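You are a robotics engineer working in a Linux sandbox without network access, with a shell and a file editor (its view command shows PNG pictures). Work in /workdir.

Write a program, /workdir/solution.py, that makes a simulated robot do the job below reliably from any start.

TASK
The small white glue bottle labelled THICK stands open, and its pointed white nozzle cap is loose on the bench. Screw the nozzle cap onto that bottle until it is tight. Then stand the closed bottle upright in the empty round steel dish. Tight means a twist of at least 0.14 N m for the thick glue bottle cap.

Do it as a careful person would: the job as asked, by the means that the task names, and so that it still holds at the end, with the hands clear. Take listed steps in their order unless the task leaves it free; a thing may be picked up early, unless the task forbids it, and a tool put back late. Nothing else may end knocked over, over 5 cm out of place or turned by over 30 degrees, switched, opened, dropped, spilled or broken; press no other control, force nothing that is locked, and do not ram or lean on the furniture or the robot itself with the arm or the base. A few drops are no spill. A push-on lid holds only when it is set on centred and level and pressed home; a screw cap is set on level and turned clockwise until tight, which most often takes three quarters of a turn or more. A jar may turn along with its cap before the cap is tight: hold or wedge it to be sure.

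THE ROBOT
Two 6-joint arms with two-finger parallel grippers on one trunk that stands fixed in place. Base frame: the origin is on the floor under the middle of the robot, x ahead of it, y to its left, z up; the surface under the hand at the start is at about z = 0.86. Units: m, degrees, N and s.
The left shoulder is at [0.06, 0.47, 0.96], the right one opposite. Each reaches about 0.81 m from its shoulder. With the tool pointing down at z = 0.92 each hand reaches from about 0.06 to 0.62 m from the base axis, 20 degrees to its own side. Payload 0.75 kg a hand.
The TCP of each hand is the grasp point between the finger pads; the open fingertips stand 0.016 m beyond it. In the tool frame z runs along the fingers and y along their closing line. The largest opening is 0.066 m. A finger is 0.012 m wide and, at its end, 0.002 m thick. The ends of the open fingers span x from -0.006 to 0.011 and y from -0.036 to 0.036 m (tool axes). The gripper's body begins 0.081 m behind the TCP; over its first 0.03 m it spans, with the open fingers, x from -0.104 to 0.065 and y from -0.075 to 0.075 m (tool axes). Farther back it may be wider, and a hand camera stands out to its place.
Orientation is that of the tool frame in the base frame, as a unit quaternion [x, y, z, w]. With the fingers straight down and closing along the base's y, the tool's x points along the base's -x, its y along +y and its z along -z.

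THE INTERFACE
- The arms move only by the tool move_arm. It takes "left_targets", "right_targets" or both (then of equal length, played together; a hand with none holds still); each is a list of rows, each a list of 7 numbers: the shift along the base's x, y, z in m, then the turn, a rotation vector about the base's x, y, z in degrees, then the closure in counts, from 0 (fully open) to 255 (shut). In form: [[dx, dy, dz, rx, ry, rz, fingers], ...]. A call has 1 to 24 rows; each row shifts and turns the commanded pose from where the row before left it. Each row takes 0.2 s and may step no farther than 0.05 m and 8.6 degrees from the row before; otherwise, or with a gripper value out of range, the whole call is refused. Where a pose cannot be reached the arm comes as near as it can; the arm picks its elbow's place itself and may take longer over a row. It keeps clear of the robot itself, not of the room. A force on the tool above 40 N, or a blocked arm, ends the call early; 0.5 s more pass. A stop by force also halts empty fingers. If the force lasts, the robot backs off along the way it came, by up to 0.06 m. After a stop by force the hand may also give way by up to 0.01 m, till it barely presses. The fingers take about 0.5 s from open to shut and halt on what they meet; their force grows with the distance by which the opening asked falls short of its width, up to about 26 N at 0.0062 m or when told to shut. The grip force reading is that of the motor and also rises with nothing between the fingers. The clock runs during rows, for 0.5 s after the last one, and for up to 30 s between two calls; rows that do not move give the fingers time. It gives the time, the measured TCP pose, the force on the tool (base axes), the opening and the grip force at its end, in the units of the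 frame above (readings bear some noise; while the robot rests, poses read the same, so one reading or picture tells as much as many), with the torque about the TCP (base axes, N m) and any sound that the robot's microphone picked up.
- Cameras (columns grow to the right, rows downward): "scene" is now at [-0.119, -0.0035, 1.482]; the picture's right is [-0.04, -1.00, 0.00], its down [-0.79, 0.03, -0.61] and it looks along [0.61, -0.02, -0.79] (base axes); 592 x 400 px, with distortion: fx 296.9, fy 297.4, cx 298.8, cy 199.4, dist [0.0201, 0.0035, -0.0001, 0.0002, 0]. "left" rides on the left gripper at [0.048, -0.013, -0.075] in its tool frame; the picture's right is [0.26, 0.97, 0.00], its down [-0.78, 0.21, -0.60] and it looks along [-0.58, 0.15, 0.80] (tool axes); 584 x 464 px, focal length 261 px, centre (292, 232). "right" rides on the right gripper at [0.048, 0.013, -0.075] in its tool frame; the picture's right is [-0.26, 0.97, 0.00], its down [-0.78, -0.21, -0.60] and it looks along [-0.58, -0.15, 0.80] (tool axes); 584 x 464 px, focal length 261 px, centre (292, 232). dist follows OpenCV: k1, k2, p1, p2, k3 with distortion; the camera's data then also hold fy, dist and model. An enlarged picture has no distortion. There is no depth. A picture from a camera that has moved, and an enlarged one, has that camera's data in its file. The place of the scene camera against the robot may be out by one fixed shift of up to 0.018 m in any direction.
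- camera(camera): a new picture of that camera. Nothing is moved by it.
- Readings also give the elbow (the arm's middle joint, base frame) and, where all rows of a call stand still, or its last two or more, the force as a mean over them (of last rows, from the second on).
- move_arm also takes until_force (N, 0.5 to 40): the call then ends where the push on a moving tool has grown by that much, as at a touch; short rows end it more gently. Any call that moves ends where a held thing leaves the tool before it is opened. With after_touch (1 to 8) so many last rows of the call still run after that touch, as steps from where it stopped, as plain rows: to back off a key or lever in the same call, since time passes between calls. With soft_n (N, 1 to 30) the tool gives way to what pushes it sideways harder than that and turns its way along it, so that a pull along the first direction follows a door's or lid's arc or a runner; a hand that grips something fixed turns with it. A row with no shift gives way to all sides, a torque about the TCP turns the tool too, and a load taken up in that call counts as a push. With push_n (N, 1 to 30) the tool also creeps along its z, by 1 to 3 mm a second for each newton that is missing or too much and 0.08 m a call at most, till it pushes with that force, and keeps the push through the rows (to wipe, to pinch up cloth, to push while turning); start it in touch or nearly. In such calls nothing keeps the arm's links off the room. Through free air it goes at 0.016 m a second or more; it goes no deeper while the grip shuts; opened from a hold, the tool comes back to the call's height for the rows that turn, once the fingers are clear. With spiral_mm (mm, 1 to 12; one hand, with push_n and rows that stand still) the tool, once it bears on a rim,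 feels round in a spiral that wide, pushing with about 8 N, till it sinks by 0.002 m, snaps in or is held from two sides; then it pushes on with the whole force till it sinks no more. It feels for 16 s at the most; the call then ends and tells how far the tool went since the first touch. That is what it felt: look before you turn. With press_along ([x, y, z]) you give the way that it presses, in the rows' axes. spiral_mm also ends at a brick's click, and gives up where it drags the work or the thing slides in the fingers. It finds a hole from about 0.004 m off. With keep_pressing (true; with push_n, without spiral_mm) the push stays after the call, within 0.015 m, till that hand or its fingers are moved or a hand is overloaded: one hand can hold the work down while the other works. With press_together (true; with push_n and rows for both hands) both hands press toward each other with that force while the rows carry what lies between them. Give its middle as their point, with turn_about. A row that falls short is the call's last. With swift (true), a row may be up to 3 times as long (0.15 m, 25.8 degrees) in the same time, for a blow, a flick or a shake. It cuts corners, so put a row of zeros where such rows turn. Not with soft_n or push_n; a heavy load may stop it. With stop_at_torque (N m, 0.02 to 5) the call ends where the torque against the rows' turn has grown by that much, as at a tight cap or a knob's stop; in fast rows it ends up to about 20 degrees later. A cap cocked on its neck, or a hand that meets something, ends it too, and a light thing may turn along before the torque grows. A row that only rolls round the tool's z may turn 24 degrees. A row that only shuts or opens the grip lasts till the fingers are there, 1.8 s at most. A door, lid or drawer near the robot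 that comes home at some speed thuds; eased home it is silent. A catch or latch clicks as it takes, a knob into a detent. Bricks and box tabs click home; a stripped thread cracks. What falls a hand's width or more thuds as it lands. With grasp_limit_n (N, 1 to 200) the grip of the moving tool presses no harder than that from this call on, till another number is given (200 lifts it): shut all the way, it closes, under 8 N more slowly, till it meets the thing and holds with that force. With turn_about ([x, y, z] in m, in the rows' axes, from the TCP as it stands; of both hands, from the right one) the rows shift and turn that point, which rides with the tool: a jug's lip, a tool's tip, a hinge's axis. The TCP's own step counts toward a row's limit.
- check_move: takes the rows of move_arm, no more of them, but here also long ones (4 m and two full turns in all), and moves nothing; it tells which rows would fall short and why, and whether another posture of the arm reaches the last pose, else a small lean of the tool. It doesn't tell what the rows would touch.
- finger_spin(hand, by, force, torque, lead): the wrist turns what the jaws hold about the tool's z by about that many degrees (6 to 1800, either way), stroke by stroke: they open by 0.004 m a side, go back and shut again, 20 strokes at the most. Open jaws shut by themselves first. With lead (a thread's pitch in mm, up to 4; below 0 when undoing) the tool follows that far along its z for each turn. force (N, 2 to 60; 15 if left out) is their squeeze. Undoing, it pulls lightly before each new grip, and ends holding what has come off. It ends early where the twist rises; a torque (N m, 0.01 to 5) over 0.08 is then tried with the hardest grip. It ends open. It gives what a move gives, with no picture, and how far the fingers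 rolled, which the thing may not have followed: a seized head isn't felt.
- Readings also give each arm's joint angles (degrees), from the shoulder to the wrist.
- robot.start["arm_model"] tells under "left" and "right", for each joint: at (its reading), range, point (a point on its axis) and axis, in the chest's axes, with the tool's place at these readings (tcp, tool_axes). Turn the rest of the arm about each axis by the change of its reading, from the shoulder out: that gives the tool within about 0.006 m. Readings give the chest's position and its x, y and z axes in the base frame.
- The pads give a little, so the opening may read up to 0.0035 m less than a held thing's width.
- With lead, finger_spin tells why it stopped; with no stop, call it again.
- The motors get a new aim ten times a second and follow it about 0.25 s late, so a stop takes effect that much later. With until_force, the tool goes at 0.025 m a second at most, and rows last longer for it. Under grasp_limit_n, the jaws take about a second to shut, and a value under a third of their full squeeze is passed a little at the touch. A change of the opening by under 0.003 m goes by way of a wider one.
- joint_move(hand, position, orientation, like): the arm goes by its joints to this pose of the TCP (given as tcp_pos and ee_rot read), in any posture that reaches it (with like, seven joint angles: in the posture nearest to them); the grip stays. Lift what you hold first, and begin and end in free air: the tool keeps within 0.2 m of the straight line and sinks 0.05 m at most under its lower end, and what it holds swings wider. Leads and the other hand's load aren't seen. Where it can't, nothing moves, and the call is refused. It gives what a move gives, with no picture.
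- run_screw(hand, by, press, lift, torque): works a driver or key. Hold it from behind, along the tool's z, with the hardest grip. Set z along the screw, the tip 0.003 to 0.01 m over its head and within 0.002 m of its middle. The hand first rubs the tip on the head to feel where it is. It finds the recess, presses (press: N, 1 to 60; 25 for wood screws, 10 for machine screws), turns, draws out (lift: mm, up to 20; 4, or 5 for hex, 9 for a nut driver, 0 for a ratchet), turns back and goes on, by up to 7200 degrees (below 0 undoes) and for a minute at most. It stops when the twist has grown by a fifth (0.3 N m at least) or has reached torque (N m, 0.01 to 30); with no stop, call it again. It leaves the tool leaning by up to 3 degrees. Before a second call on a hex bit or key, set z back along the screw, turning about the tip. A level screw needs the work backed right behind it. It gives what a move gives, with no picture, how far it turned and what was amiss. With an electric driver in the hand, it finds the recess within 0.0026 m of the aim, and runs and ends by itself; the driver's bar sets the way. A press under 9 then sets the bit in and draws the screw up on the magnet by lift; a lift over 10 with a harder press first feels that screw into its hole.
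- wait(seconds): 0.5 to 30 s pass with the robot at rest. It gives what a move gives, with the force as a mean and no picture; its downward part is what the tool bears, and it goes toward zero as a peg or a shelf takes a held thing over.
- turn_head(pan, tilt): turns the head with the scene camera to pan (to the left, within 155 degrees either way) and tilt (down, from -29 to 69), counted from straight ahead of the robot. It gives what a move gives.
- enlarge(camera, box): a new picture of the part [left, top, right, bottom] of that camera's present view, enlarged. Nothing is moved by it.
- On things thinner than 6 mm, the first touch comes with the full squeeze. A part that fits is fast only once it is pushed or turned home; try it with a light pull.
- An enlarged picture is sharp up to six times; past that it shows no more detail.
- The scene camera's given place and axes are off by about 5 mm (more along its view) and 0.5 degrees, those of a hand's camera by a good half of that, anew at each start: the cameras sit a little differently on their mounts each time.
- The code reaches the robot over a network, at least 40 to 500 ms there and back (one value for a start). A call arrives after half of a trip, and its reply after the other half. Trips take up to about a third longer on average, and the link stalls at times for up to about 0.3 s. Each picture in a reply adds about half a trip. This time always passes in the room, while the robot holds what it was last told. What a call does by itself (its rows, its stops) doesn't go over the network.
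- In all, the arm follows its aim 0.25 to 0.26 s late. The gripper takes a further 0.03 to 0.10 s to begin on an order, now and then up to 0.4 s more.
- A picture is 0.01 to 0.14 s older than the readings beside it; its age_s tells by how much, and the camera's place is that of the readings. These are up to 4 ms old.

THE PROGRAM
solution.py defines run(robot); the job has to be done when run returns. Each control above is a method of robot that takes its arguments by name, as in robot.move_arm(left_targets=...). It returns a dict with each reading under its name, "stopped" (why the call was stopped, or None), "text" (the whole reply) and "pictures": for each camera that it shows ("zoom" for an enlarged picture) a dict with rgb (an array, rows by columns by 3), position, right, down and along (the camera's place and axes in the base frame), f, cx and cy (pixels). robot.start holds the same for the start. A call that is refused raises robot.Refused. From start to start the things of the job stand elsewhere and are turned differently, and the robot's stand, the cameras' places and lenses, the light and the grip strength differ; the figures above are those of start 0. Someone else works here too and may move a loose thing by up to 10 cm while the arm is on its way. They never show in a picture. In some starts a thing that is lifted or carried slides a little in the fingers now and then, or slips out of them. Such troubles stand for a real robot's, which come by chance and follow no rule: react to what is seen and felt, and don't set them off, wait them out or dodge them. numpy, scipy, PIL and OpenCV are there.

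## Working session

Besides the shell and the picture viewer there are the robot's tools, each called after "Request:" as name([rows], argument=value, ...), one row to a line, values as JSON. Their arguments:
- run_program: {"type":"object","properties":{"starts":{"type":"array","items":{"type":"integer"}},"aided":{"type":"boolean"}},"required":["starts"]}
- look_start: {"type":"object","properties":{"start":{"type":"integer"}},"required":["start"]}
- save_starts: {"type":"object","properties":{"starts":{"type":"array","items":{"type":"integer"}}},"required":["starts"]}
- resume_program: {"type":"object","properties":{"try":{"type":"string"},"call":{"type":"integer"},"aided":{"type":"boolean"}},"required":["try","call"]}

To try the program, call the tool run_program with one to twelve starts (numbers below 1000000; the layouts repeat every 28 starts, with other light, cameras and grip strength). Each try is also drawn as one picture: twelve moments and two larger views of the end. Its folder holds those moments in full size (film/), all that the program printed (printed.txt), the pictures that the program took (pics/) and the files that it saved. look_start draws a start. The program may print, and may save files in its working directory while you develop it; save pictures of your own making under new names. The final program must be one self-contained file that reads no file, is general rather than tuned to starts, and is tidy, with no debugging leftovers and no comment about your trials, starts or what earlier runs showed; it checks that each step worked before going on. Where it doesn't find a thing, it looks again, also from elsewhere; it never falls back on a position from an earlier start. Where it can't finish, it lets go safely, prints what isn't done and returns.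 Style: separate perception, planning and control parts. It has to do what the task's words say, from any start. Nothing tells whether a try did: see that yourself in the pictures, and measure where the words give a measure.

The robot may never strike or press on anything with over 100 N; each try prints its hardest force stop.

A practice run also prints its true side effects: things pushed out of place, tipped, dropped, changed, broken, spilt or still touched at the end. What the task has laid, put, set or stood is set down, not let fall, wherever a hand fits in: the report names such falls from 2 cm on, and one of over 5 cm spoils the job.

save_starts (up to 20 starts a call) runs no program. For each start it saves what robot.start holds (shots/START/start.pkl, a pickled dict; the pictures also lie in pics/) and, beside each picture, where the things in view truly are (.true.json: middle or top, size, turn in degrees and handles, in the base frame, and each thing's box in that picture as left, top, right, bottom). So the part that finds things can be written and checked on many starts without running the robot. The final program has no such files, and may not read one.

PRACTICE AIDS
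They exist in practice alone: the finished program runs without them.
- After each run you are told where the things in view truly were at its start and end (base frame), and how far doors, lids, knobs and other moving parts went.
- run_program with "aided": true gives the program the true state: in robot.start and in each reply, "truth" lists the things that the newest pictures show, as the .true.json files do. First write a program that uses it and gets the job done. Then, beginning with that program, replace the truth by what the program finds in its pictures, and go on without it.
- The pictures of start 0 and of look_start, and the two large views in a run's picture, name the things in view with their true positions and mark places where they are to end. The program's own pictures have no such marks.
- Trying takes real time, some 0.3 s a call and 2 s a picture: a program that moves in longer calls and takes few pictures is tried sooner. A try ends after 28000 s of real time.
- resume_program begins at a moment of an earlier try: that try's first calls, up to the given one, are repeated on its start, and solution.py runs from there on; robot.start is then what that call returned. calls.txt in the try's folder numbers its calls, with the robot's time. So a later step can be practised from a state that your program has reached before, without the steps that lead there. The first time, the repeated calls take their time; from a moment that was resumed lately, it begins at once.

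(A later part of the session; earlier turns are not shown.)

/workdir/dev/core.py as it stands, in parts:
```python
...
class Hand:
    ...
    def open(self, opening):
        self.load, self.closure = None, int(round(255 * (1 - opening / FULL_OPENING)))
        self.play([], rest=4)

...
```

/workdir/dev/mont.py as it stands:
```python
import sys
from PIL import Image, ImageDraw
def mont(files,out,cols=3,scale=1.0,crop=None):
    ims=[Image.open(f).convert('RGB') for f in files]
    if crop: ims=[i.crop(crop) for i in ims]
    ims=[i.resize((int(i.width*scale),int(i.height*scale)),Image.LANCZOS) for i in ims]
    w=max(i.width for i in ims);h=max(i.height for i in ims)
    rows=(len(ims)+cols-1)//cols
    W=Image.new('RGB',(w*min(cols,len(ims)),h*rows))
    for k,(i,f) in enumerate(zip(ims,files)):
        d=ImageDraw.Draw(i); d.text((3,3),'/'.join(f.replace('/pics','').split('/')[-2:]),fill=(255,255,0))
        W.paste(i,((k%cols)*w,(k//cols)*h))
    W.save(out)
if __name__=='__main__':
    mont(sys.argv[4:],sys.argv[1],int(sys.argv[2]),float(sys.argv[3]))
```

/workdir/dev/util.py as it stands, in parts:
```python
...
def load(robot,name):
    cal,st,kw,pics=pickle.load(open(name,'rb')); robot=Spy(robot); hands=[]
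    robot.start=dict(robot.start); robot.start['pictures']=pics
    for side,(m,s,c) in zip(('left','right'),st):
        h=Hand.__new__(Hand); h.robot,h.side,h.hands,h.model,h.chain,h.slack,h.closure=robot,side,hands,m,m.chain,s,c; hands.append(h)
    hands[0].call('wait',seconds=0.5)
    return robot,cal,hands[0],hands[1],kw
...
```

View /tmp/m.png

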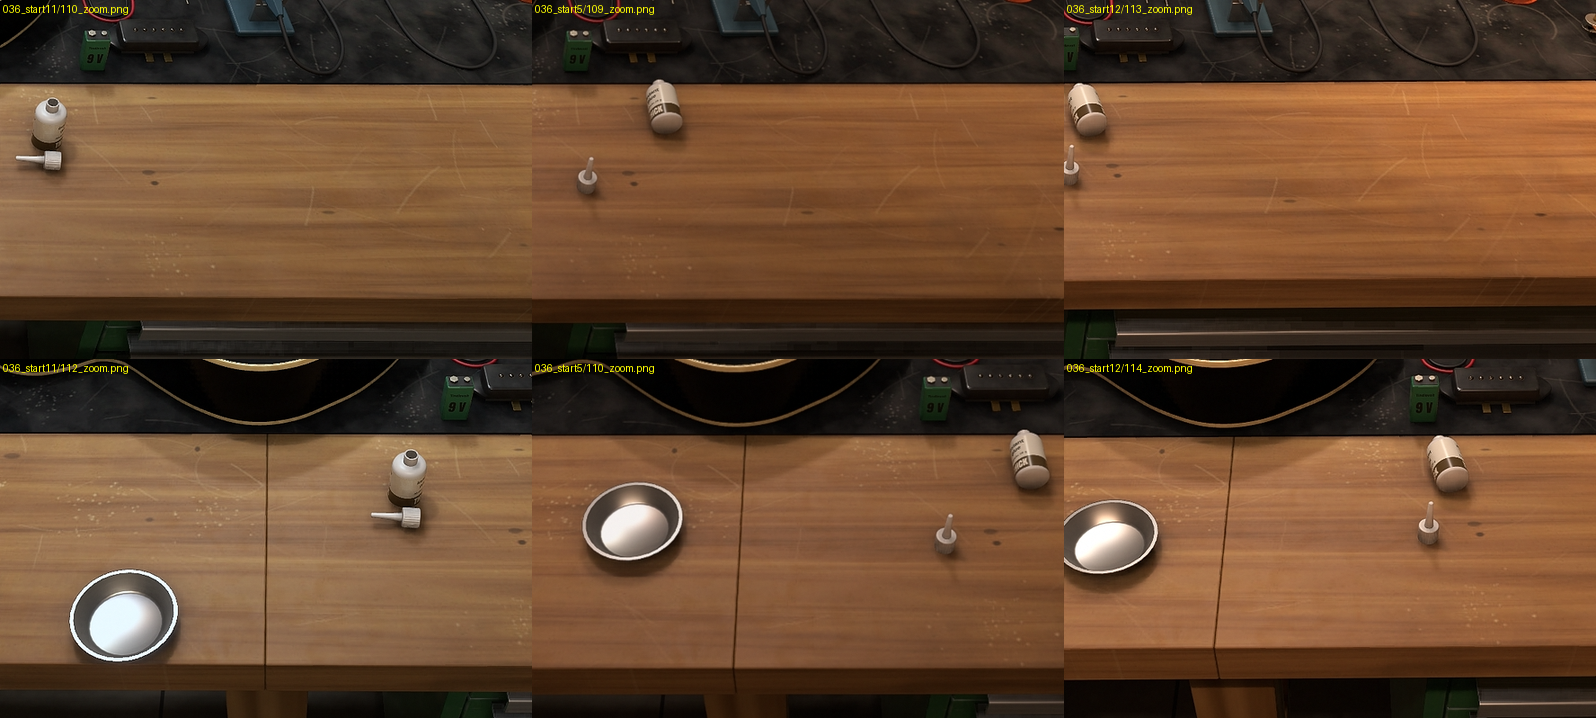

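```bash
cd /workdir && grep -h "fit dish" runs/035_*/log.txt runs/036_*/log.txt | sed 's/truetilt.*//' | tr -s ' ' | cut -c1-120; python3 dev/mont.py /tmp/m.png 3 0.6 $(ls runs/036_start44/v*dis.jpg | head -2) $(ls runs/036_start3/v*dis.jpg | head -1) $(ls runs/035_start3/v*dis.jpg | head -1) $(ls runs/035_start5/v*dis.jpg | head -1) $(ls runs/035_start10/v*dis.jpg | head -1); python3 - <<'EOF'
import json,glob
for s in (3,18):
    seen={}
    for f in glob.glob(f'/workdir/shots/{s}/pics/*.true.json'):
        d=json.load(open(f)); d=d if isinstance(d,list) else d.get('things',d)
        for t in d: seen[t['name']+str(t.get('centre'))]=t
    for t in sorted(seen.values(),key=lambda t:(t.get('centre') or t.get('top'))[0])[:22]:
        print(s,t['name'],t.get('centre') or t.get('top'),t.get('size'),t.get('yaw'),t.get('foot_top_z'))
    break
EOF
```

```text
[255 t] fit dish span 0.015 q 0.56 share 0.70 shift [-1.17 -1.06 2.14] dtilt 2.3 err [-7.13 5.38 2.55] 
[256 t] fit dish span 0.05 q 0.71 share 0.71 shift [ 0.7 -2.47 0.32] dtilt 0.2 err [-5.38 3.8 0.72] 
[207 t] fit dish span 0.015 q 0.58 share 0.81 shift [-0.2 -0.42 0.79] dtilt 1.4 err [ 3.43 -1.18 0.85] 
[208 t] fit dish span 0.05 q 0.65 share 0.80 shift [-0.2 -0.34 1.32] dtilt 1.7 err [ 3.4 -1.11 1.38] 
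[231 t] fit dish span 0.015 q 0.58 share 0.55 shift [-1.82 -1.54 1.2 ] dtilt 1.7 err [-3.99 0.65 1.8 ] 
[232 t] fit dish span 0.05 q 0.69 share 0.55 shift [ 0.03 -2.6 -0.36] dtilt 0.4 err [-2.25 -0.53 0.23] 
[241 t] fit dish span 0.015 q 0.60 share 0.59 shift [ 0.75 0.54 -0.17] dtilt 2.0 err [3.37 9.31 0.53] 
[242 t] fit dish span 0.05 q 0.71 share 0.59 shift [ 2.26 -1.12 -1.98] dtilt 0.3 err [ 4.7 7.55 -1.28] 
[212 t] fit dish span 0.015 q 0.65 share 0.78 shift [ 7.53 -1.39 -2.03] dtilt 0.3 err [-3.76 -0.17 -1.15] 
[213 t] fit dish span 0.05 q 0.61 share 0.78 shift [ 7.85 -2.45 -5.15] dtilt 1.8 err [-3.57 -1.32 -4.27] 
[250 t] fit dish span 0.015 q 0.62 share 0.68 shift [-0.75 -6.55 -0.48] dtilt 0.3 err [-3.92 0.06 -1.15] 
[251 t] fit dish span 0.05 q 0.66 share 0.65 shift [-2.31 -2.46 2.78] dtilt 0.2 err [-5.49 4.17 2.11] 
[211 t] fit dish span 0.015 q 0.45 share 0.71 shift [ 3.68 -2.73 -3.99] dtilt 2.2 err [-4.19 2.07 -2.77] 
[212 t] fit dish span 0.05 q 0.57 share 0.71 shift [ 3.74 -2.91 -4.31] dtilt 2.5 err [-4.16 1.91 -3.08] 
[221 t] fit dish span 0.015 q 0.56 share 0.79 shift [ 1.46 -3.65 -2.72] dtilt 3.1 err [ 1.2 -4.91 -2.29] 
[222 t] fit dish span 0.05 q 0.59 share 0.79 shift [ 1.53 -3.54 -2.55] dtilt 4.4 err [ 1.21 -4.92 -2.1 ] 
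[240 t] fit dish span 0.015 q 0.64 share 0.79 shift [ 5.17 -4.53 1.19] dtilt 1.5 err [-1.85 -3.44 2.7 ] 
[241 t] fit dish span 0.05 q 0.59 share 0.79 shift [ 5.69 -5.65 -2.98] dtilt 2.7 err [-1.18 -4.77 -1.46] 
[191 t] fit dish span 0.015 q 0.61 share 0.80 shift [-0.39 -0.96 0.31] dtilt 1.4 err [ 0.85 -1.71 1.27] 
[192 t] fit dish span 0.05 q 0.68 share 0.80 shift [-0.39 -0.89 0.73] dtilt 1.7 err [ 0.82 -1.65 1.69] 
[230 t] fit dish span 0.015 q 0.60 share 0.69 shift [-2.31 -9.4 -0.03] dtilt 0.9 err [-3.5 0.44 0.1 ] 
[231 t] fit dish span 0.05 q 0.70 share 0.69 shift [-2.21 -9.41 0.55] dtilt 0.3 err [-3.48 0.41 0.69] 
[199 t] fit dish span 0.015 q 0.73 share 0.58 shift [ 3.18 0.09 -1.25] dtilt 4.7 err [-2.72 7.49 -1.62] 
[300 t] fit dish span 0.015 q 0.58 share 0.61 shift [-1.36 -5.8 1.47] dtilt 2.6 err [-5.11 0.35 1.39] 
[301 t] fit dish span 0.05 q 0.79 share 0.62 shift [-1.23 -5.8 1.51] dtilt 2.5 err [-5.01 0.41 1.42] 
[316 t] fit dish span 0.015 q 0.48 share 0.76 shift [ 4.49 -3.88 -3.57] dtilt 2.9 err [-1.96 1.98 -3.98] 
[317 t] fit dish span 0.05 q 0.57 share 0.76 shift [ 4.45 -3.78 -3.33] dtilt 4.3 err [-2.09 1.98 -3.73] 
[352 t] fit dish span 0.015 q 0.50 share 0.64 shift [ 4.62 -1.47 -3.36] dtilt 2.8 err [-0.72 2.73 -3.81] 
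[353 t] fit dish span 0.05 q 0.54 share 0.64 shift [ 4.6 -1.58 -3.75] dtilt 3.0 err [-0.74 2.66 -4.19] 
[254 t] fit dish span 0.015 q 0.53 share 0.31 shift [0.68 1.24 0.19] dtilt 6.5 err [0.03 2.33 1.02] 
[255 t] fit dish span 0.05 q 0.64 share 0.31 shift [0.54 1.42 0.55] dtilt 6.9 err [0.02 2.53 1.39] 
[313 t] fit dish span 0.015 q 0.62 share 0.32 shift [ 2.43 3.62 -0.81] dtilt 6.6 err [0.51 1.98 0.02] 
[314 t] fit dish span 0.05 q 0.71 share 0.31 shift [ 4. 2.75 -4.81] dtilt 3.4 err [ 1.43 1.53 -4.01] 
[274 t] fit dish span 0.015 q 0.60 share 0.80 shift [ 1.73 0.39 -1.41] dtilt 1.1 err [-0.8 -2.5 1.98] 
[275 t] fit dish span 0.05 q 0.68 share 0.80 shift [ 1.7 0.46 -1.03] dtilt 1.4 err [-0.86 -2.44 2.35] 
[195 t] fit dish span 0.015 q 0.74 share 0.59 shift [ 3.03 -2.27 -1.71] dtilt 2.2 err [-2.19 4.6 -2.09] 
3 thick glue bottle [0.264, -0.068, 0.889] [0.031, 0.031, 0.058] -143.0 [0.86, 0.918]
3 screw dish [0.282, 0.089, 0.862] [0.042, 0.042] -38.0 None
3 steel screw dish [0.282, 0.089, 0.869] [0.088, 0.088, 0.018] -38.0 [0.86, 0.878]
3 thick glue bottle cap [0.35, -0.13, 0.881] [0.018, 0.018, 0.043] -90.0 [0.86, 0.903]
3 green battery [0.51, -0.135, 0.887] [0.026, 0.017, 0.048] -90.0 [0.863, 0.911]
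3 black spare pickup [0.54, -0.21, 0.873] [0.115, 0.05, 0.02] -90.0 [0.863, 0.883]
3 pickup selector switch [0.6, 0.316, 0.967] None None None
3 soldering iron stand [0.63, -0.335, 0.889] [0.064, 0.15, 0.052] -90.0 [0.863, 0.915]
3 soldering iron [0.641, -0.335, 0.904] [0.196, 0.021, 0.021] 0.0 [0.894, 0.915]
3 bass thumbwheel [0.661, 0.112, 0.971] None None None
```

View /tmp/m.png

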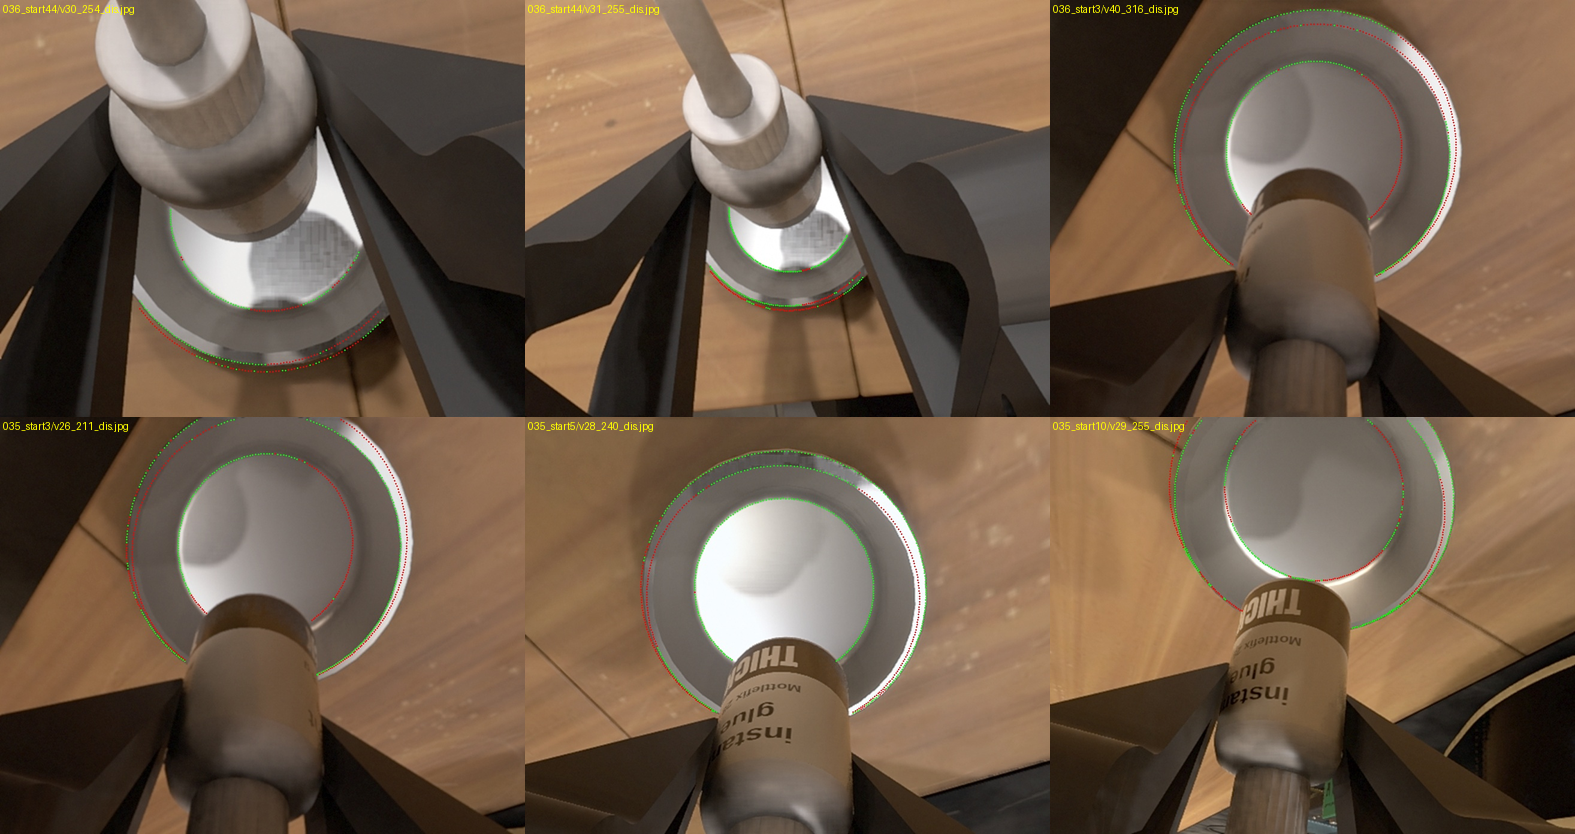

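```bash
cd /workdir; ls; wc -l src/*.py
```

```text
bak
dev
pics
runs
shots
solution.py
src
start0
  263 src/a_geo.py
  335 src/b_perc.py
  226 src/b_scene.py
  231 src/c_plan.py
  178 src/d_ctrl.py
  373 src/e_job.py
 1606 total
```

```bash
cd /workdir; cat src/a_geo.py; cat src/b_perc.py
```

```text
"""Screw the nozzle cap onto the glue bottle, then stand the closed bottle in the steel dish."""
from contextlib import suppress
from dataclasses import dataclass, replace
from itertools import chain as chained, product

import cv2
import numpy as np
from scipy.spatial import ConvexHull
from scipy.spatial.transform import Rotation

UP = np.array([0.0, 0.0, 1.0])
BENCH_Z = 0.86
FULL_OPENING = 0.066


class Failure(Exception):
    """A step did not work."""


# ======================================================================================
# Geometry
# ======================================================================================

def unit(v):
    return v / np.linalg.norm(v)


def skew(v):
    return np.array([[0, -v[2], v[1]], [v[2], 0, -v[0]], [-v[1], v[0], 0]])


def turn(vector):
    """Rotation matrix of a rotation vector in radians."""
    angle = np.linalg.norm(vector)
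    if angle < 1e-12:
        return np.eye(3)
    k = skew(np.asarray(vector) / angle)
    return np.eye(3) + np.sin(angle) * k + (1 - np.cos(angle)) * k @ k


def turn_vector(matrix):
    return Rotation.from_matrix(matrix).as_rotvec()


def yaw(degrees):
    return turn(np.radians(degrees) * UP)


def angle_between(a, b):
    return np.degrees(np.arctan2(np.linalg.norm(np.cross(a, b)), a @ b))


def turn_onto(a, b):
    """The shortest rotation that takes direction a to direction b."""
    normal = np.cross(a, b)
    return turn(normal / (np.linalg.norm(normal) + 1e-12) * np.radians(angle_between(a, b)))


def frame_about(axis, toward):
    """Axes with z along `axis` and x as near to `toward` as can be."""
    x = toward - axis * (toward @ axis)
    x = unit(x if np.linalg.norm(x) > 1e-9 else np.cross(axis, [0.3, 0.5, 0.8]))
    return np.column_stack([x, np.cross(axis, x), axis])


def tool_axes(heading, pitch):
    """Fingers along `heading`, `pitch` degrees below level, closing level, camera underneath."""
    h, p = np.radians([heading, pitch])
    z = np.array([np.cos(h) * np.cos(p), np.sin(h) * np.cos(p), -np.sin(p)])
    y = np.array([-np.sin(h), np.cos(h), 0.0])
    return np.column_stack([np.cross(y, z), y, z])


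def on_bench(point, height=0.0):
    return np.array([point[0], point[1], BENCH_Z + height])


def level_distance(a, b):
    return float(np.hypot(a[0] - b[0], a[1] - b[1]))


class Chain:
    """Kinematics of one arm, from the robot's own arm model."""

    def __init__(self, model, chest):
        self.index = [i for i, axis in enumerate(model["axis"]) if np.linalg.norm(axis) > 0.5]
        self.zero = np.radians(model["at"])[self.index]
        self.axes = np.array([unit(np.array(model["axis"][i])) for i in self.index])
        self.points = np.array(model["point"])[self.index] + chest
        self.limits = np.radians(model["range"])[self.index]
        self.tcp = np.array(model["tcp"]) + chest
        self.tool = Rotation.from_matrix(np.array(model["tool_axes"]).T).as_matrix()
        self.shoulder = self.points[1]
        links = np.diff([*self.points[[1, 2, 4]], self.tcp], axis=0)
        self.upper_arm, self.forearm, self.hand_length = np.linalg.norm(links, axis=1)
        self.crank = np.arctan2(np.cross(UP, links[0]) @ self.axes[1], links[0][2]) - self.zero[1]
        self.mirror = np.sign(self.axes[0][2])

    def forward(self, q):
        """TCP position, tool axes and the Jacobian at the TCP."""
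        rot, shift, axes, points = np.eye(3), np.zeros(3), [], []
        for axis, point, angle in zip(self.axes, self.points, q - self.zero):
            axes.append(rot @ axis)
            points.append(rot @ point + shift)
            rot = rot @ turn(axis * angle)
            shift = points[-1] - rot @ point
        tcp = rot @ self.tcp + shift
        return tcp, rot @ self.tool, np.vstack([np.cross(axes, tcp - points).T, np.transpose(axes)])

    def inverse(self, position, axes, seed):
        """Joint angles near `seed` for a pose, and the error that is left (m)."""
        q, weight = np.array(seed), np.repeat([1.0, 0.2], 3)
        for _ in range(40):
            p, r, jacobian = self.forward(q)
            error = weight * np.r_[position - p, turn_vector(axes @ r.T)]
            if np.linalg.norm(error) < 1e-5:
                break
            jacobian = weight[:, None] * jacobian
            step = jacobian.T @ np.linalg.solve(jacobian @ jacobian.T + 2e-5 * np.eye(6), error)
            q = np.clip(q + step / max(1.0, np.abs(step).max() / 0.4), *self.limits.T)
        return q, float(np.linalg.norm(error))

    def posture(self, position, axes):
        """Joint angles for a pose with the elbow up and the wrist bent forward, or None."""
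        wrist = position - self.hand_length * axes[:, 2] - self.shoulder
        a, b, c = self.upper_arm, self.forearm, np.linalg.norm(wrist)
        if not 0.1 < c < a + b:
            return None
        heading, lean = np.arctan2(wrist[1], wrist[0]), np.arccos(wrist[2] / c)
        shoulder = lean - np.arccos((a * a + c * c - b * b) / (2 * a * c)) - self.crank
        lean += np.arccos((b * b + c * c - a * a) / (2 * b * c))
        m = (turn(heading * UP) @ turn([0, lean, 0])).T @ axes
        roll, bend, spin = np.arctan2(m[1, 2], m[0, 2]), np.arccos(min(m[2, 2], 1)), np.arctan2(m[2, 1], -m[2, 0])
        return np.array([self.mirror * heading, shoulder, lean - shoulder, self.mirror * roll, bend,
                         self.mirror * spin])


class Solid:
    """A solid of revolution. The profile lists (radius, height, drawn) in mm from the foot up;
    a drawn ring shows as a line even inside the outline."""

    def __init__(self, name, profile, anchor):
        profile = np.array(profile, float)
        self.name, self.anchor = name, anchor
        self.r, self.z, self.drawn = profile[:, 0] / 1000, profile[:, 1] / 1000, profile[:, 2] > 0
        self.height, self.radius = self.z.max(), self.r.max()
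        self.size = max(self.height, 2 * self.radius)
        section = cv2.fillPoly(np.zeros((1000, 1000), np.uint8), [np.int32(profile[:, :2] * 10) + [0, 2]], 1)
        self._section = cv2.erode(section, np.ones((3, 3), np.uint8)) > 0

    def _hides(self, points, eye):
        rays = eye - points
        rays /= np.linalg.norm(rays, axis=1)[:, None]
        steps = np.r_[np.linspace(0.0005, 0.01, 12), np.linspace(0.012, 0.07, 24)]
        x, y, z = (points[:, None] + steps[None, :, None] * rays[:, None]).T * 10000
        row, column = np.clip([z + 2.5, np.hypot(x, y) + 0.5], 0, 999).astype(int)
        return self._section[row, column].any(axis=0)

    def hull(self, pose):
        """Points round the solid."""
        frame = frame_about(pose.axis, UP)
        ring = np.array([frame @ yaw(a)[:, 0] for a in range(0, 360, 45)])
        return np.vstack([pose.at(z) + r * ring for r, z in zip(self.r, self.z) if r > 0])

    def edges(self, foot, axis, eye, step=0.0008):
        """Points and tangents of the lines that an eye sees."""
        frame = frame_about(axis, eye - foot)
        e = (eye - foot) @ frame
        dr, dz = np.diff(self.r), np.diff(self.z)
        points, tangents = [], []
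        for i, (r, z) in enumerate(zip(self.r[:-1], self.z[:-1])):
            cos = (r + dr[i] / dz[i] * (e[2] - z)) / max(e[0], 1e-6) if dz[i] > 1e-5 else 1.0
            if abs(cos) < 1:
                seen = np.hypot(dr[i], dz[i]) * e[0] / np.hypot(e[0], e[2] - z)
                count = max(1, round(seen / step))
                t = (np.arange(count)[:, None] + 0.5) / count
                for sin in np.sqrt(1 - cos * cos) * np.array([1, -1]):
                    along = np.array([dr[i] * cos, dr[i] * sin, dz[i]])
                    points.append([r * cos, r * sin, z] + t * along)
                    tangents.append(np.tile(unit(along), (count, 1)))
            if i > 0:
                count = max(8, int(2 * np.pi * r / step))
                a = (np.arange(count) + 0.5) * 2 * np.pi / count
                below, above = (dz[k] * (e[0] * np.cos(a) - r) > dr[k] * (e[2] - z) for k in (i - 1, i))
                convex = dr[i - 1] * dz[i] - dz[i - 1] * dr[i] > 1e-12
                a = a[((below != above) & convex) | (below & above & self.drawn[i])]
                points.append(np.c_[r * np.cos(a), r * np.sin(a), np.full(len(a), z)])
                tangents.append(np.c_[-np.sin(a), np.cos(a), 0 * a])
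        points, tangents = np.vstack(points), np.vstack(tangents)
        shown = ~self._hides(points, e)
        return foot + points[shown] @ frame.T, tangents[shown] @ frame.T


BODY_PROFILE = [(0, 0, 0), (13.2, 0, 0), (15.45, 2.35, 0), (15.45, 15.4, 1), (15.45, 41.8, 0),
                (14.0, 45.9, 0), (6.21, 48.4, 1)]
CAP_PROFILE = [(8.88, 0, 0), (8.74, 14.69, 1), (4.02, 14.69, 1), (2.82, 26, 0), (2.22, 41.53, 0),
               (1.67, 42.64, 0), (0, 42.64, 0)]
BOTTLE = Solid("bottle", BODY_PROFILE + [(6.21, 57.5, 1), (4.9, 57.5, 1), (0, 57.5, 0)], 0.04)
CAP = Solid("cap", [(0, 0, 0)] + CAP_PROFILE, 0.015)
BODY = Solid("body", BODY_PROFILE + [(0, 48.4, 0)], 0.03)
CAP_SEAT = 0.0494
CLOSED = Solid("closed bottle", BODY_PROFILE + [(r, z + 1000 * CAP_SEAT, drawn)
                                                for r, z, drawn in [(6.21, 0, 0)] + CAP_PROFILE], 0.045)
DISH = Solid("dish", [(0, 0, 0), (30.5, 0, 0), (43.5, 17.2, 1), (41.3, 19.5, 1), (29.5, 3, 1), (0, 3, 0)], 0.015)


@dataclass
class Pose:
    """Where a solid is: the middle of its foot, and its axis."""
    foot: np.ndarray
    axis: np.ndarray

    def at(self, height):
        return self.foot + height * self.axis

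    def out_of(self, origin, axes):
        return Pose(origin + axes @ self.foot, axes @ self.axis)

    def within(self, origin, axes):
        return Pose((self.foot - origin) @ axes, self.axis @ axes)

    def swung(self, pivot, rotation):
        return Pose(pivot + rotation @ (self.foot - pivot), rotation @ self.axis)

    @property
    def tilt(self):
        return angle_between(self.axis, UP)

    @property
    def upright(self):
        return self.tilt < 30


def resting(solid, spot, axis=UP):
    """The pose of a solid that stands on a spot or, with a level axis, lies across it."""
    if axis[2] > 0.8:
        return Pose(spot, UP)
    return Pose(spot + solid.radius * UP - solid.anchor * axis, axis)


# One finger in the tool's axes (mm), with y counted from half the opening.
FINGER_LINES = np.array([[(7.5, -0.13, 15.4), (-1.48, -0.18, 15.29)],
                         [(-1.48, -0.18, 15.29), (-9.89, 2.14, -8.03)],
                         [(7.73, 0.69, 17.99), (12.97, 11.95, -8.03)]]) / 1000
FINGER_HULL = np.array([(-1.5, 0, 15.4), (9.7, 0, 15.4), (-1.5, 1.5, 15.4), (9.0, 1.8, 15.4),
                        (-23, 5, -45), (21, 4, -45), (-23, 28, -45), (21, 28, -45)]) / 1000
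PAD_MIDDLE = np.array([0.004, 0, 0.008])


def box_points(low, high):
    """Points that fill a box given in mm."""
    ticks = [np.linspace(a, b, int(np.ceil((b - a) / 20)) + 1) for a, b in zip(low, high)]
    return np.stack(np.meshgrid(*ticks), axis=-1).reshape(-1, 3) / 1000


FINGER_POINTS = np.vstack([FINGER_HULL[:4] + t * (FINGER_HULL[4:] - FINGER_HULL[:4]) for t in np.linspace(0, 1.5, 7)])
GRIPPER_POINTS = np.vstack([box_points((-35, -75, -125), (30, 75, -81)),
                            box_points((-104, -22, -125), (-50, 22, -85)),
                            box_points((41, -25, -94), (65, 25, -70))])


def on_both_fingers(points, opening):
    return [(points + [0, opening / 2, 0]) * [1, side, 1] for side in (1, -1)]


# ======================================================================================
# Perception: fitting shapes to pictures
# ======================================================================================

class View:
    """An undistorted picture with the pose of its camera."""

    def __init__(self, picture, eye=None, axes=None):
        self.image = picture["rgb"].astype(np.float32)
        self.size = np.array(self.image.shape[1::-1])
        self.f = float(picture["f"])
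        self.centre = np.array([picture["cx"], picture["cy"]]) - 0.5
        self.eye, self.axes = (eye, axes) if eye is not None else camera_pose(picture)
        self.screens = []
        self._slopes = {}

    def project(self, points):
        local = (points - self.eye) @ self.axes
        return self.centre + self.f * local[..., :2] / np.maximum(local[..., 2:], 1e-3)

    def sample(self, pixels, image=None):
        pixels = pixels.astype(np.float32)
        return cv2.remap(self.image if image is None else image, pixels[..., 0], pixels[..., 1],
                         cv2.INTER_LINEAR, borderMode=cv2.BORDER_REPLICATE)

    def shows(self, points):
        """Which points lie in the picture and not behind a screen (a convex hull)."""
        pixels = self.project(points)
        shown = ((pixels > 2) & (pixels < self.size - 3)).all(axis=1)
        for planes in self.screens:
            at_eye = planes[:, :3] @ self.eye + planes[:, 3] - 0.0005
            rate = (points - self.eye) @ planes[:, :3].T
            crossing = -at_eye / np.where(np.abs(rate) < 1e-12, 1e-12, rate)
            enter = np.where(rate < 0, crossing, 0).max(axis=1)
            leave = np.where(rate >= 0, crossing, 1).min(axis=1)
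            shown &= enter > np.minimum(leave, 1)
        return shown

    def normals(self, points, tangents):
        pixels = self.project(points)
        along = self.project(points + 1e-4 * tangents) - pixels
        along /= np.linalg.norm(along, axis=1)[:, None] + 1e-12
        return pixels, np.c_[along[:, 1], -along[:, 0]]

    def motion_rows(self, points, normals, pivot):
        """How far each point moves along its normal (px) per shift and per turn about a pivot."""
        local = (points - self.eye) @ self.axes
        depth = local[:, 2:]
        rate = self.f * np.c_[normals / depth, -(normals * local[:, :2]).sum(axis=1)[:, None] / depth ** 2]
        rate = rate @ self.axes.T
        return np.c_[rate, np.cross(points - pivot, rate)]

    def nearest_edges(self, pixels, normals, reach):
        """Distance along each normal to the likeliest edge, and a weight for its strength."""
        offsets = np.arange(-reach - 1, reach + 1.01, 0.5)
        line = pixels[:, None] + offsets[None, :, None] * normals[:, None]
        aside = np.c_[-normals[:, 1], normals[:, 0]][:, None]
        colour = sum(self.sample(line + s * aside) for s in (-1.5, 0, 1.5)) / 3
        ahead, behind, offsets = colour[:, 4:], colour[:, :-4], offsets[2:-2]
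        change = (ahead - behind) / (cv2.blur((ahead + behind) / 2, (9, 1)) + 12)
        strength = np.hypot(change.mean(axis=2), 1.5 * (change[..., 2] - change[..., 0]))
        left, mid, right = strength[:, :-2], strength[:, 1:-1], strength[:, 2:]
        offsets = offsets[1:-1]
        merit = np.sqrt(mid) * np.exp(-0.5 * (offsets / (0.8 * reach)) ** 2) * ((mid >= left) & (mid > right))
        best = np.arange(len(pixels)), merit.argmax(axis=1)
        found = merit[best] > 0
        fine = 0.25 * (left[best] - right[best]) / np.minimum(left[best] - 2 * mid[best] + right[best], -1e-6)
        return offsets[best[1]] + fine * found, np.clip((mid[best] - 0.03) / 0.12, 0, 1) * found

    def line_match(self, pixels, normals, blur):
        """For each row of pixels, how well edges across the normals run through them (-1 to 1)."""
        if blur not in self._slopes:
            soft = cv2.GaussianBlur(self.image, (0, 0), blur)
            level = cv2.GaussianBlur(self.image, (0, 0), blur + 2) + 12
            slopes = [cv2.Sobel(soft, cv2.CV_32F, *d) * (blur * 2.5 / 8) / level for d in ((1, 0), (0, 1))]
            self._slopes[blur] = np.dstack([c for s in slopes
                                            for c in (s.mean(axis=2), 1.5 * (s[..., 2] - s[..., 0]))])
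        g = self.sample(pixels, self._slopes[blur])
        nx, ny = normals.astype(np.float32).T
        across = (g[..., 0] * nx + g[..., 2] * ny) ** 2 + (g[..., 1] * nx + g[..., 3] * ny) ** 2
        total = (g ** 2).sum(axis=-1)
        return ((2 * across - total) / (total + 0.12 ** 2)).mean(axis=-1)


def camera_pose(picture):
    axes = np.column_stack([picture["right"], picture["down"], picture["along"]])
    return np.array(picture["position"], float), Rotation.from_matrix(axes).as_matrix()


def zoom_box(lens, eye, axes, point, radius):
    """The part of a camera's picture that shows a ball round a point."""
    height, width = lens["rgb"].shape[:2]
    local = (point - eye) @ axes
    depth = max(local[2], 0.02)
    share = np.clip(2 * lens["f"] * radius * np.linalg.norm(local) / depth ** 2 / height, 1 / 6, 1)
    half = share * np.array([width, height]) / 2
    middle = np.clip([lens["cx"], lens["cy"]] + lens["f"] * local[:2] / depth, half, [width, height] - half)
    return [int(round(v)) for v in (*(middle - half), *(middle + half))]


def best_shift(view, points, tangents, shifts, blur):
    """The shift with which a set of lines matches the picture best, and that match."""
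    pixels, normals = view.normals(points, tangents)
    middle = points.mean(axis=0)
    moved = view.project(middle + shifts) - view.project(middle)
    match = np.concatenate([view.line_match(pixels + moved[i:i + 5000, None], normals, blur)
                            for i in range(0, len(moved), 5000)])
    return float(match.max()), shifts[match.argmax()]


def coarse_shift(view, lines_at, middle, span, depth, blur=2.5):
    """Search across and along the line of sight; lines_at(shift) gives the lines to match."""
    distance = np.linalg.norm(middle - view.eye)
    frame = frame_about(unit(middle - view.eye), view.axes[:, 0])
    steps = np.arange(-span, span, 1.5 * blur * distance / view.f)
    across = np.stack(np.meshgrid(steps, steps), axis=-1).reshape(-1, 2) @ frame[:, :2].T
    layers = int(depth / distance / 0.04)
    results = [(-1.0, np.zeros(3))]
    for deeper in np.outer(np.arange(-layers, layers + 1) * 0.04 * distance, frame[:, 2]):
        points, tangents = lines_at(deeper)
        if len(points) >= 10:
            match, shift = best_shift(view, points, tangents, across, blur)
            results.append((match, deeper + shift))
    return max(results, key=lambda result: result[0])[1]


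def robust_step(rows, offsets, weights, reach, prior, wanted):
    """The motion that brings lines onto their edges, with stray edges weighed down."""
    step = np.zeros(rows.shape[1])
    for i in range(6):
        scale = max(0.5, 0.5 * reach * 0.75 ** i)
        w = weights / (1 + ((offsets - rows @ step) / scale) ** 2) ** 2 / (4 * scale ** 2)
        step = np.linalg.solve(rows.T @ (w[:, None] * rows) + np.diag(prior),
                               rows.T @ (w * offsets) + prior * wanted)
    return step, float(np.mean(np.sqrt(weights) * (np.abs(offsets - rows @ step) < 1.2)))


def visible_edges(view, solid, pose, step=0.0008):
    """Points and tangents of a solid's lines in a view, and what share of all its lines they are."""
    points, tangents = solid.edges(pose.foot, pose.axis, view.eye, step)
    shown = view.shows(points)
    return points[shown], tangents[shown], shown.mean()


def refine_pose(view, solid, pose, reaches=(12, 10, 8, 6, 4, 3, 3, 2, 2), tilt_sd=0.1):
    """Fit a solid's pose to the picture; also gives the share of its lines that lie on edges."""
    first_axis, quality = pose.axis, 0.0
    for reach in reaches:
        points, tangents, share = visible_edges(view, solid, pose)
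        if share < 0.3:
            return pose, 0.0
        pixels, normals = view.normals(points, tangents)
        offsets, weights = view.nearest_edges(pixels, normals, reach)
        middle = pose.at(solid.anchor)
        step, quality = robust_step(view.motion_rows(points, normals, middle), offsets, weights, reach,
                                    np.repeat([1e3, tilt_sd ** -2], 3),
                                    np.r_[0, 0, 0, np.cross(pose.axis, first_axis)])
        axis = unit(turn(step[3:]) @ pose.axis)
        pose = Pose(middle + step[:3] - solid.anchor * axis, axis)
    return pose, quality


def fit_pose(view, solid, guess, span, depth):
    """Find a solid within `span` across and `depth` along the line of sight from a guess."""
    shift = coarse_shift(view, lambda s: visible_edges(view, solid, Pose(guess.foot + s, guess.axis), 0.002)[:2],
                         guess.at(solid.anchor), span, depth)
    return refine_pose(view, solid, Pose(guess.foot + shift, guess.axis))


def fit_fingertips(view, opening):
    """In a view given in the tool's axes: how far the fingers seem shifted, and the fit's quality."""
    lines = np.vstack(on_both_fingers(FINGER_LINES, opening))
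    t = np.linspace(0.06, 0.94, 14)[:, None]
    points = np.vstack([a + t * (b - a) for a, b in lines])
    tangents = np.repeat([unit(b - a) for a, b in lines], len(t), axis=0)
    shift = coarse_shift(view, lambda s: (points + s, tangents), points.mean(axis=0), 0.011, 0.012)
    quality = 0.0
    for reach in (8, 6, 4, 3, 2):
        pixels, normals = view.normals(points + shift, tangents)
        offsets, weights = view.nearest_edges(pixels, normals, reach)
        rows = view.motion_rows(points + shift, normals, view.eye)[:, :3]
        step, quality = robust_step(rows, offsets, weights * view.shows(points + shift), reach,
                                    np.full(3, 1e3), np.zeros(3))
        shift = shift + step
    return shift, quality


# ======================================================================================
# Perception: calibration of the arms against things that stand on the bench
# ======================================================================================

class ArmModel:
    """Turns read joint angles into true poses: the joints' offsets and the camera's seat."""

    PRIOR_SD = np.r_[np.radians([1.5, 0.7, 0.7, 4, 1.5, 4]), [0.003] * 3, np.radians([0.3] * 3)]

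    def __init__(self, side, start):
        self.chain = Chain(start["arm_model"][side], np.array(start["chest position"]))
        eye, view_axes = camera_pose(start["pictures"][side])
        axes = Rotation.from_quat(start[side + "_ee_rot"]).as_matrix()
        self.seat, self.seat_axes = (eye - start[side + "_tcp_pos"]) @ axes, axes.T @ view_axes
        self.errors = np.zeros(12)
        self.finger_shift = None

    @property
    def offsets(self):
        return self.errors[:6]

    def camera_in_tool(self):
        return self.seat + self.errors[6:9], turn(self.errors[9:]) @ self.seat_axes

    def camera(self, q):
        position, axes, _ = self.chain.forward(q + self.offsets)
        eye, view_axes = self.camera_in_tool()
        return position + axes @ eye, axes @ view_axes


@dataclass
class Sighting:
    """An upright solid as one hand's camera saw it; sightings with one mark are of one place."""
    model: ArmModel
    q: np.ndarray
    solid: Solid
    pose: Pose
    mark: int


@dataclass
class Ray:
    """The scene camera's line of sight to a point at some height above a mark."""
    eye: np.ndarray
    direction: np.ndarray
    height: float
    mark: int


class Calibration:
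    """Least squares over all that was seen, for both arms' errors, the bench's height, the scene
    camera's shift and the marks: places on the bench where something was seen to rest."""

    RISE, SCENE, MARKS = 24, 25, 28

    def __init__(self, models):
        self.models, self.sightings, self.rays, self.marks = list(models), [], [], []
        self.rise, self.scene_shift, self.cost = 0.0, np.zeros(3), 0.0

    def place(self, mark, height=0.0):
        return on_bench(self.marks[mark], self.rise + height)

    def _place_rows(self, mark, columns):
        rows = np.zeros((3, columns))
        rows[0, self.MARKS + 2 * mark] = rows[1, self.MARKS + 2 * mark + 1] = rows[2, self.RISE] = 1
        return rows

    def _sighting_rows(self, sighting, columns):
        model, solid = sighting.model, sighting.solid
        tcp, axes, jacobian = model.chain.forward(sighting.q + model.offsets)
        eye, view_axes = model.camera(sighting.q)
        pose = sighting.pose.out_of(eye, view_axes)
        point = pose.at(solid.anchor)
        rows = np.vstack([-self._place_rows(sighting.mark, columns), np.zeros((2, columns))])
        arm = 12 * self.models.index(model)
        rows[:3, arm:arm + 12] = np.c_[jacobian[:3] - skew(point - tcp) @ jacobian[3:], axes,
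                                       -skew(point - eye) @ axes]
        rows[3:, arm:arm + 12] = (-skew(pose.axis) @ np.c_[jacobian[3:], np.zeros((3, 3)), axes])[:2]
        error = np.r_[point - self.place(sighting.mark, solid.anchor), pose.axis[:2]]
        distance = np.linalg.norm(point - eye)
        sd = np.array([0.0003, 0.0003, 0.0004 + 0.0005 * distance ** 2 / solid.height])
        weight = np.zeros((5, 5))
        weight[:3, :3] = frame_about(unit(point - eye), UP).T / sd[:, None]
        weight[3:, 3:] = np.eye(2) / (0.002 + 0.0012 * distance / solid.height)
        return weight @ rows, weight @ error

    def _ray_rows(self, ray, columns):
        weight = frame_about(ray.direction, UP).T[:2] / 0.003
        rows = self._place_rows(ray.mark, columns) - np.eye(3, columns, self.SCENE)
        return weight @ rows, weight @ (self.place(ray.mark, ray.height) - ray.eye - self.scene_shift)

    def _prior_rows(self, columns):
        sd = np.r_[ArmModel.PRIOR_SD, ArmModel.PRIOR_SD, 0.002, [0.01] * 3]
        values = np.r_[self.models[0].errors, self.models[1].errors, self.rise, self.scene_shift]
        rows, errors = [np.eye(len(sd), columns) / sd[:, None]], [values / sd]
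        for i, model in enumerate(self.models):
            if model.finger_shift is not None:
                block = np.zeros((3, columns))
                block[:, 12 * i + 6:12 * i + 12] = np.c_[np.eye(3), -skew(PAD_MIDDLE - model.seat)]
                rows.append(block / 0.0003)
                errors.append((block[:, :len(values)] @ values + model.finger_shift) / 0.0003)
        return rows, errors

    def solve(self):
        columns = self.MARKS + 2 * len(self.marks)
        for _ in range(6):
            rows, errors = self._prior_rows(columns)
            self.cost = float(sum(e @ e for e in errors))
            for block, error in ([self._sighting_rows(s, columns) for s in self.sightings]
                                 + [self._ray_rows(ray, columns) for ray in self.rays]):
                self.cost += float(error @ error)
                damping = (1 + (error / 4) ** 2) ** -0.25
                rows.append(block * damping[:, None])
                errors.append(error * damping)
            step = -np.linalg.lstsq(np.vstack(rows), np.concatenate(errors), rcond=None)[0]
            for i, model in enumerate(self.models):
                model.errors = model.errors + step[12 * i:12 * i + 12]
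            self.rise = self.rise + step[self.RISE]
            self.scene_shift = self.scene_shift + step[self.SCENE:self.MARKS]
            self.marks = [mark + shift for mark, shift in zip(self.marks, step[self.MARKS:].reshape(-1, 2))]

    def add_ray(self, eye, point):
        """A new mark under a point that the scene camera sees from `eye`."""
        self.marks.append(point[:2])
        self.rays.append(Ray(eye - self.scene_shift, unit(point - eye), point[2] - BENCH_Z, len(self.marks) - 1))
        return len(self.marks) - 1

    def add_sighting(self, model, q, solid, pose, mark):
        """Take in a sighting (pose in the camera's axes) and give its mark: `mark` if the thing
        can still be at that place, a new one if it has moved, None if it isn't upright on the bench."""
        before = self.marks, self.rise, self.scene_shift, self.cost, [m.errors for m in self.models]
        for candidate in ([] if mark is None else [mark]) + [len(self.marks)]:
            if candidate == len(self.marks):
                self.marks = self.marks + [pose.out_of(*model.camera(q)).at(solid.anchor)[:2]]
            self.sightings.append(Sighting(model, q, solid, pose, candidate))
            self.solve()
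            if self.cost - before[3] < 45:
                return candidate
            self.sightings.pop()
            self.marks, self.rise, self.scene_shift, self.cost, errors = before
            for arm, error in zip(self.models, errors):
                arm.errors = error
        return None

    def knows(self, model):
        return any(sighting.model is model for sighting in self.sightings)
```

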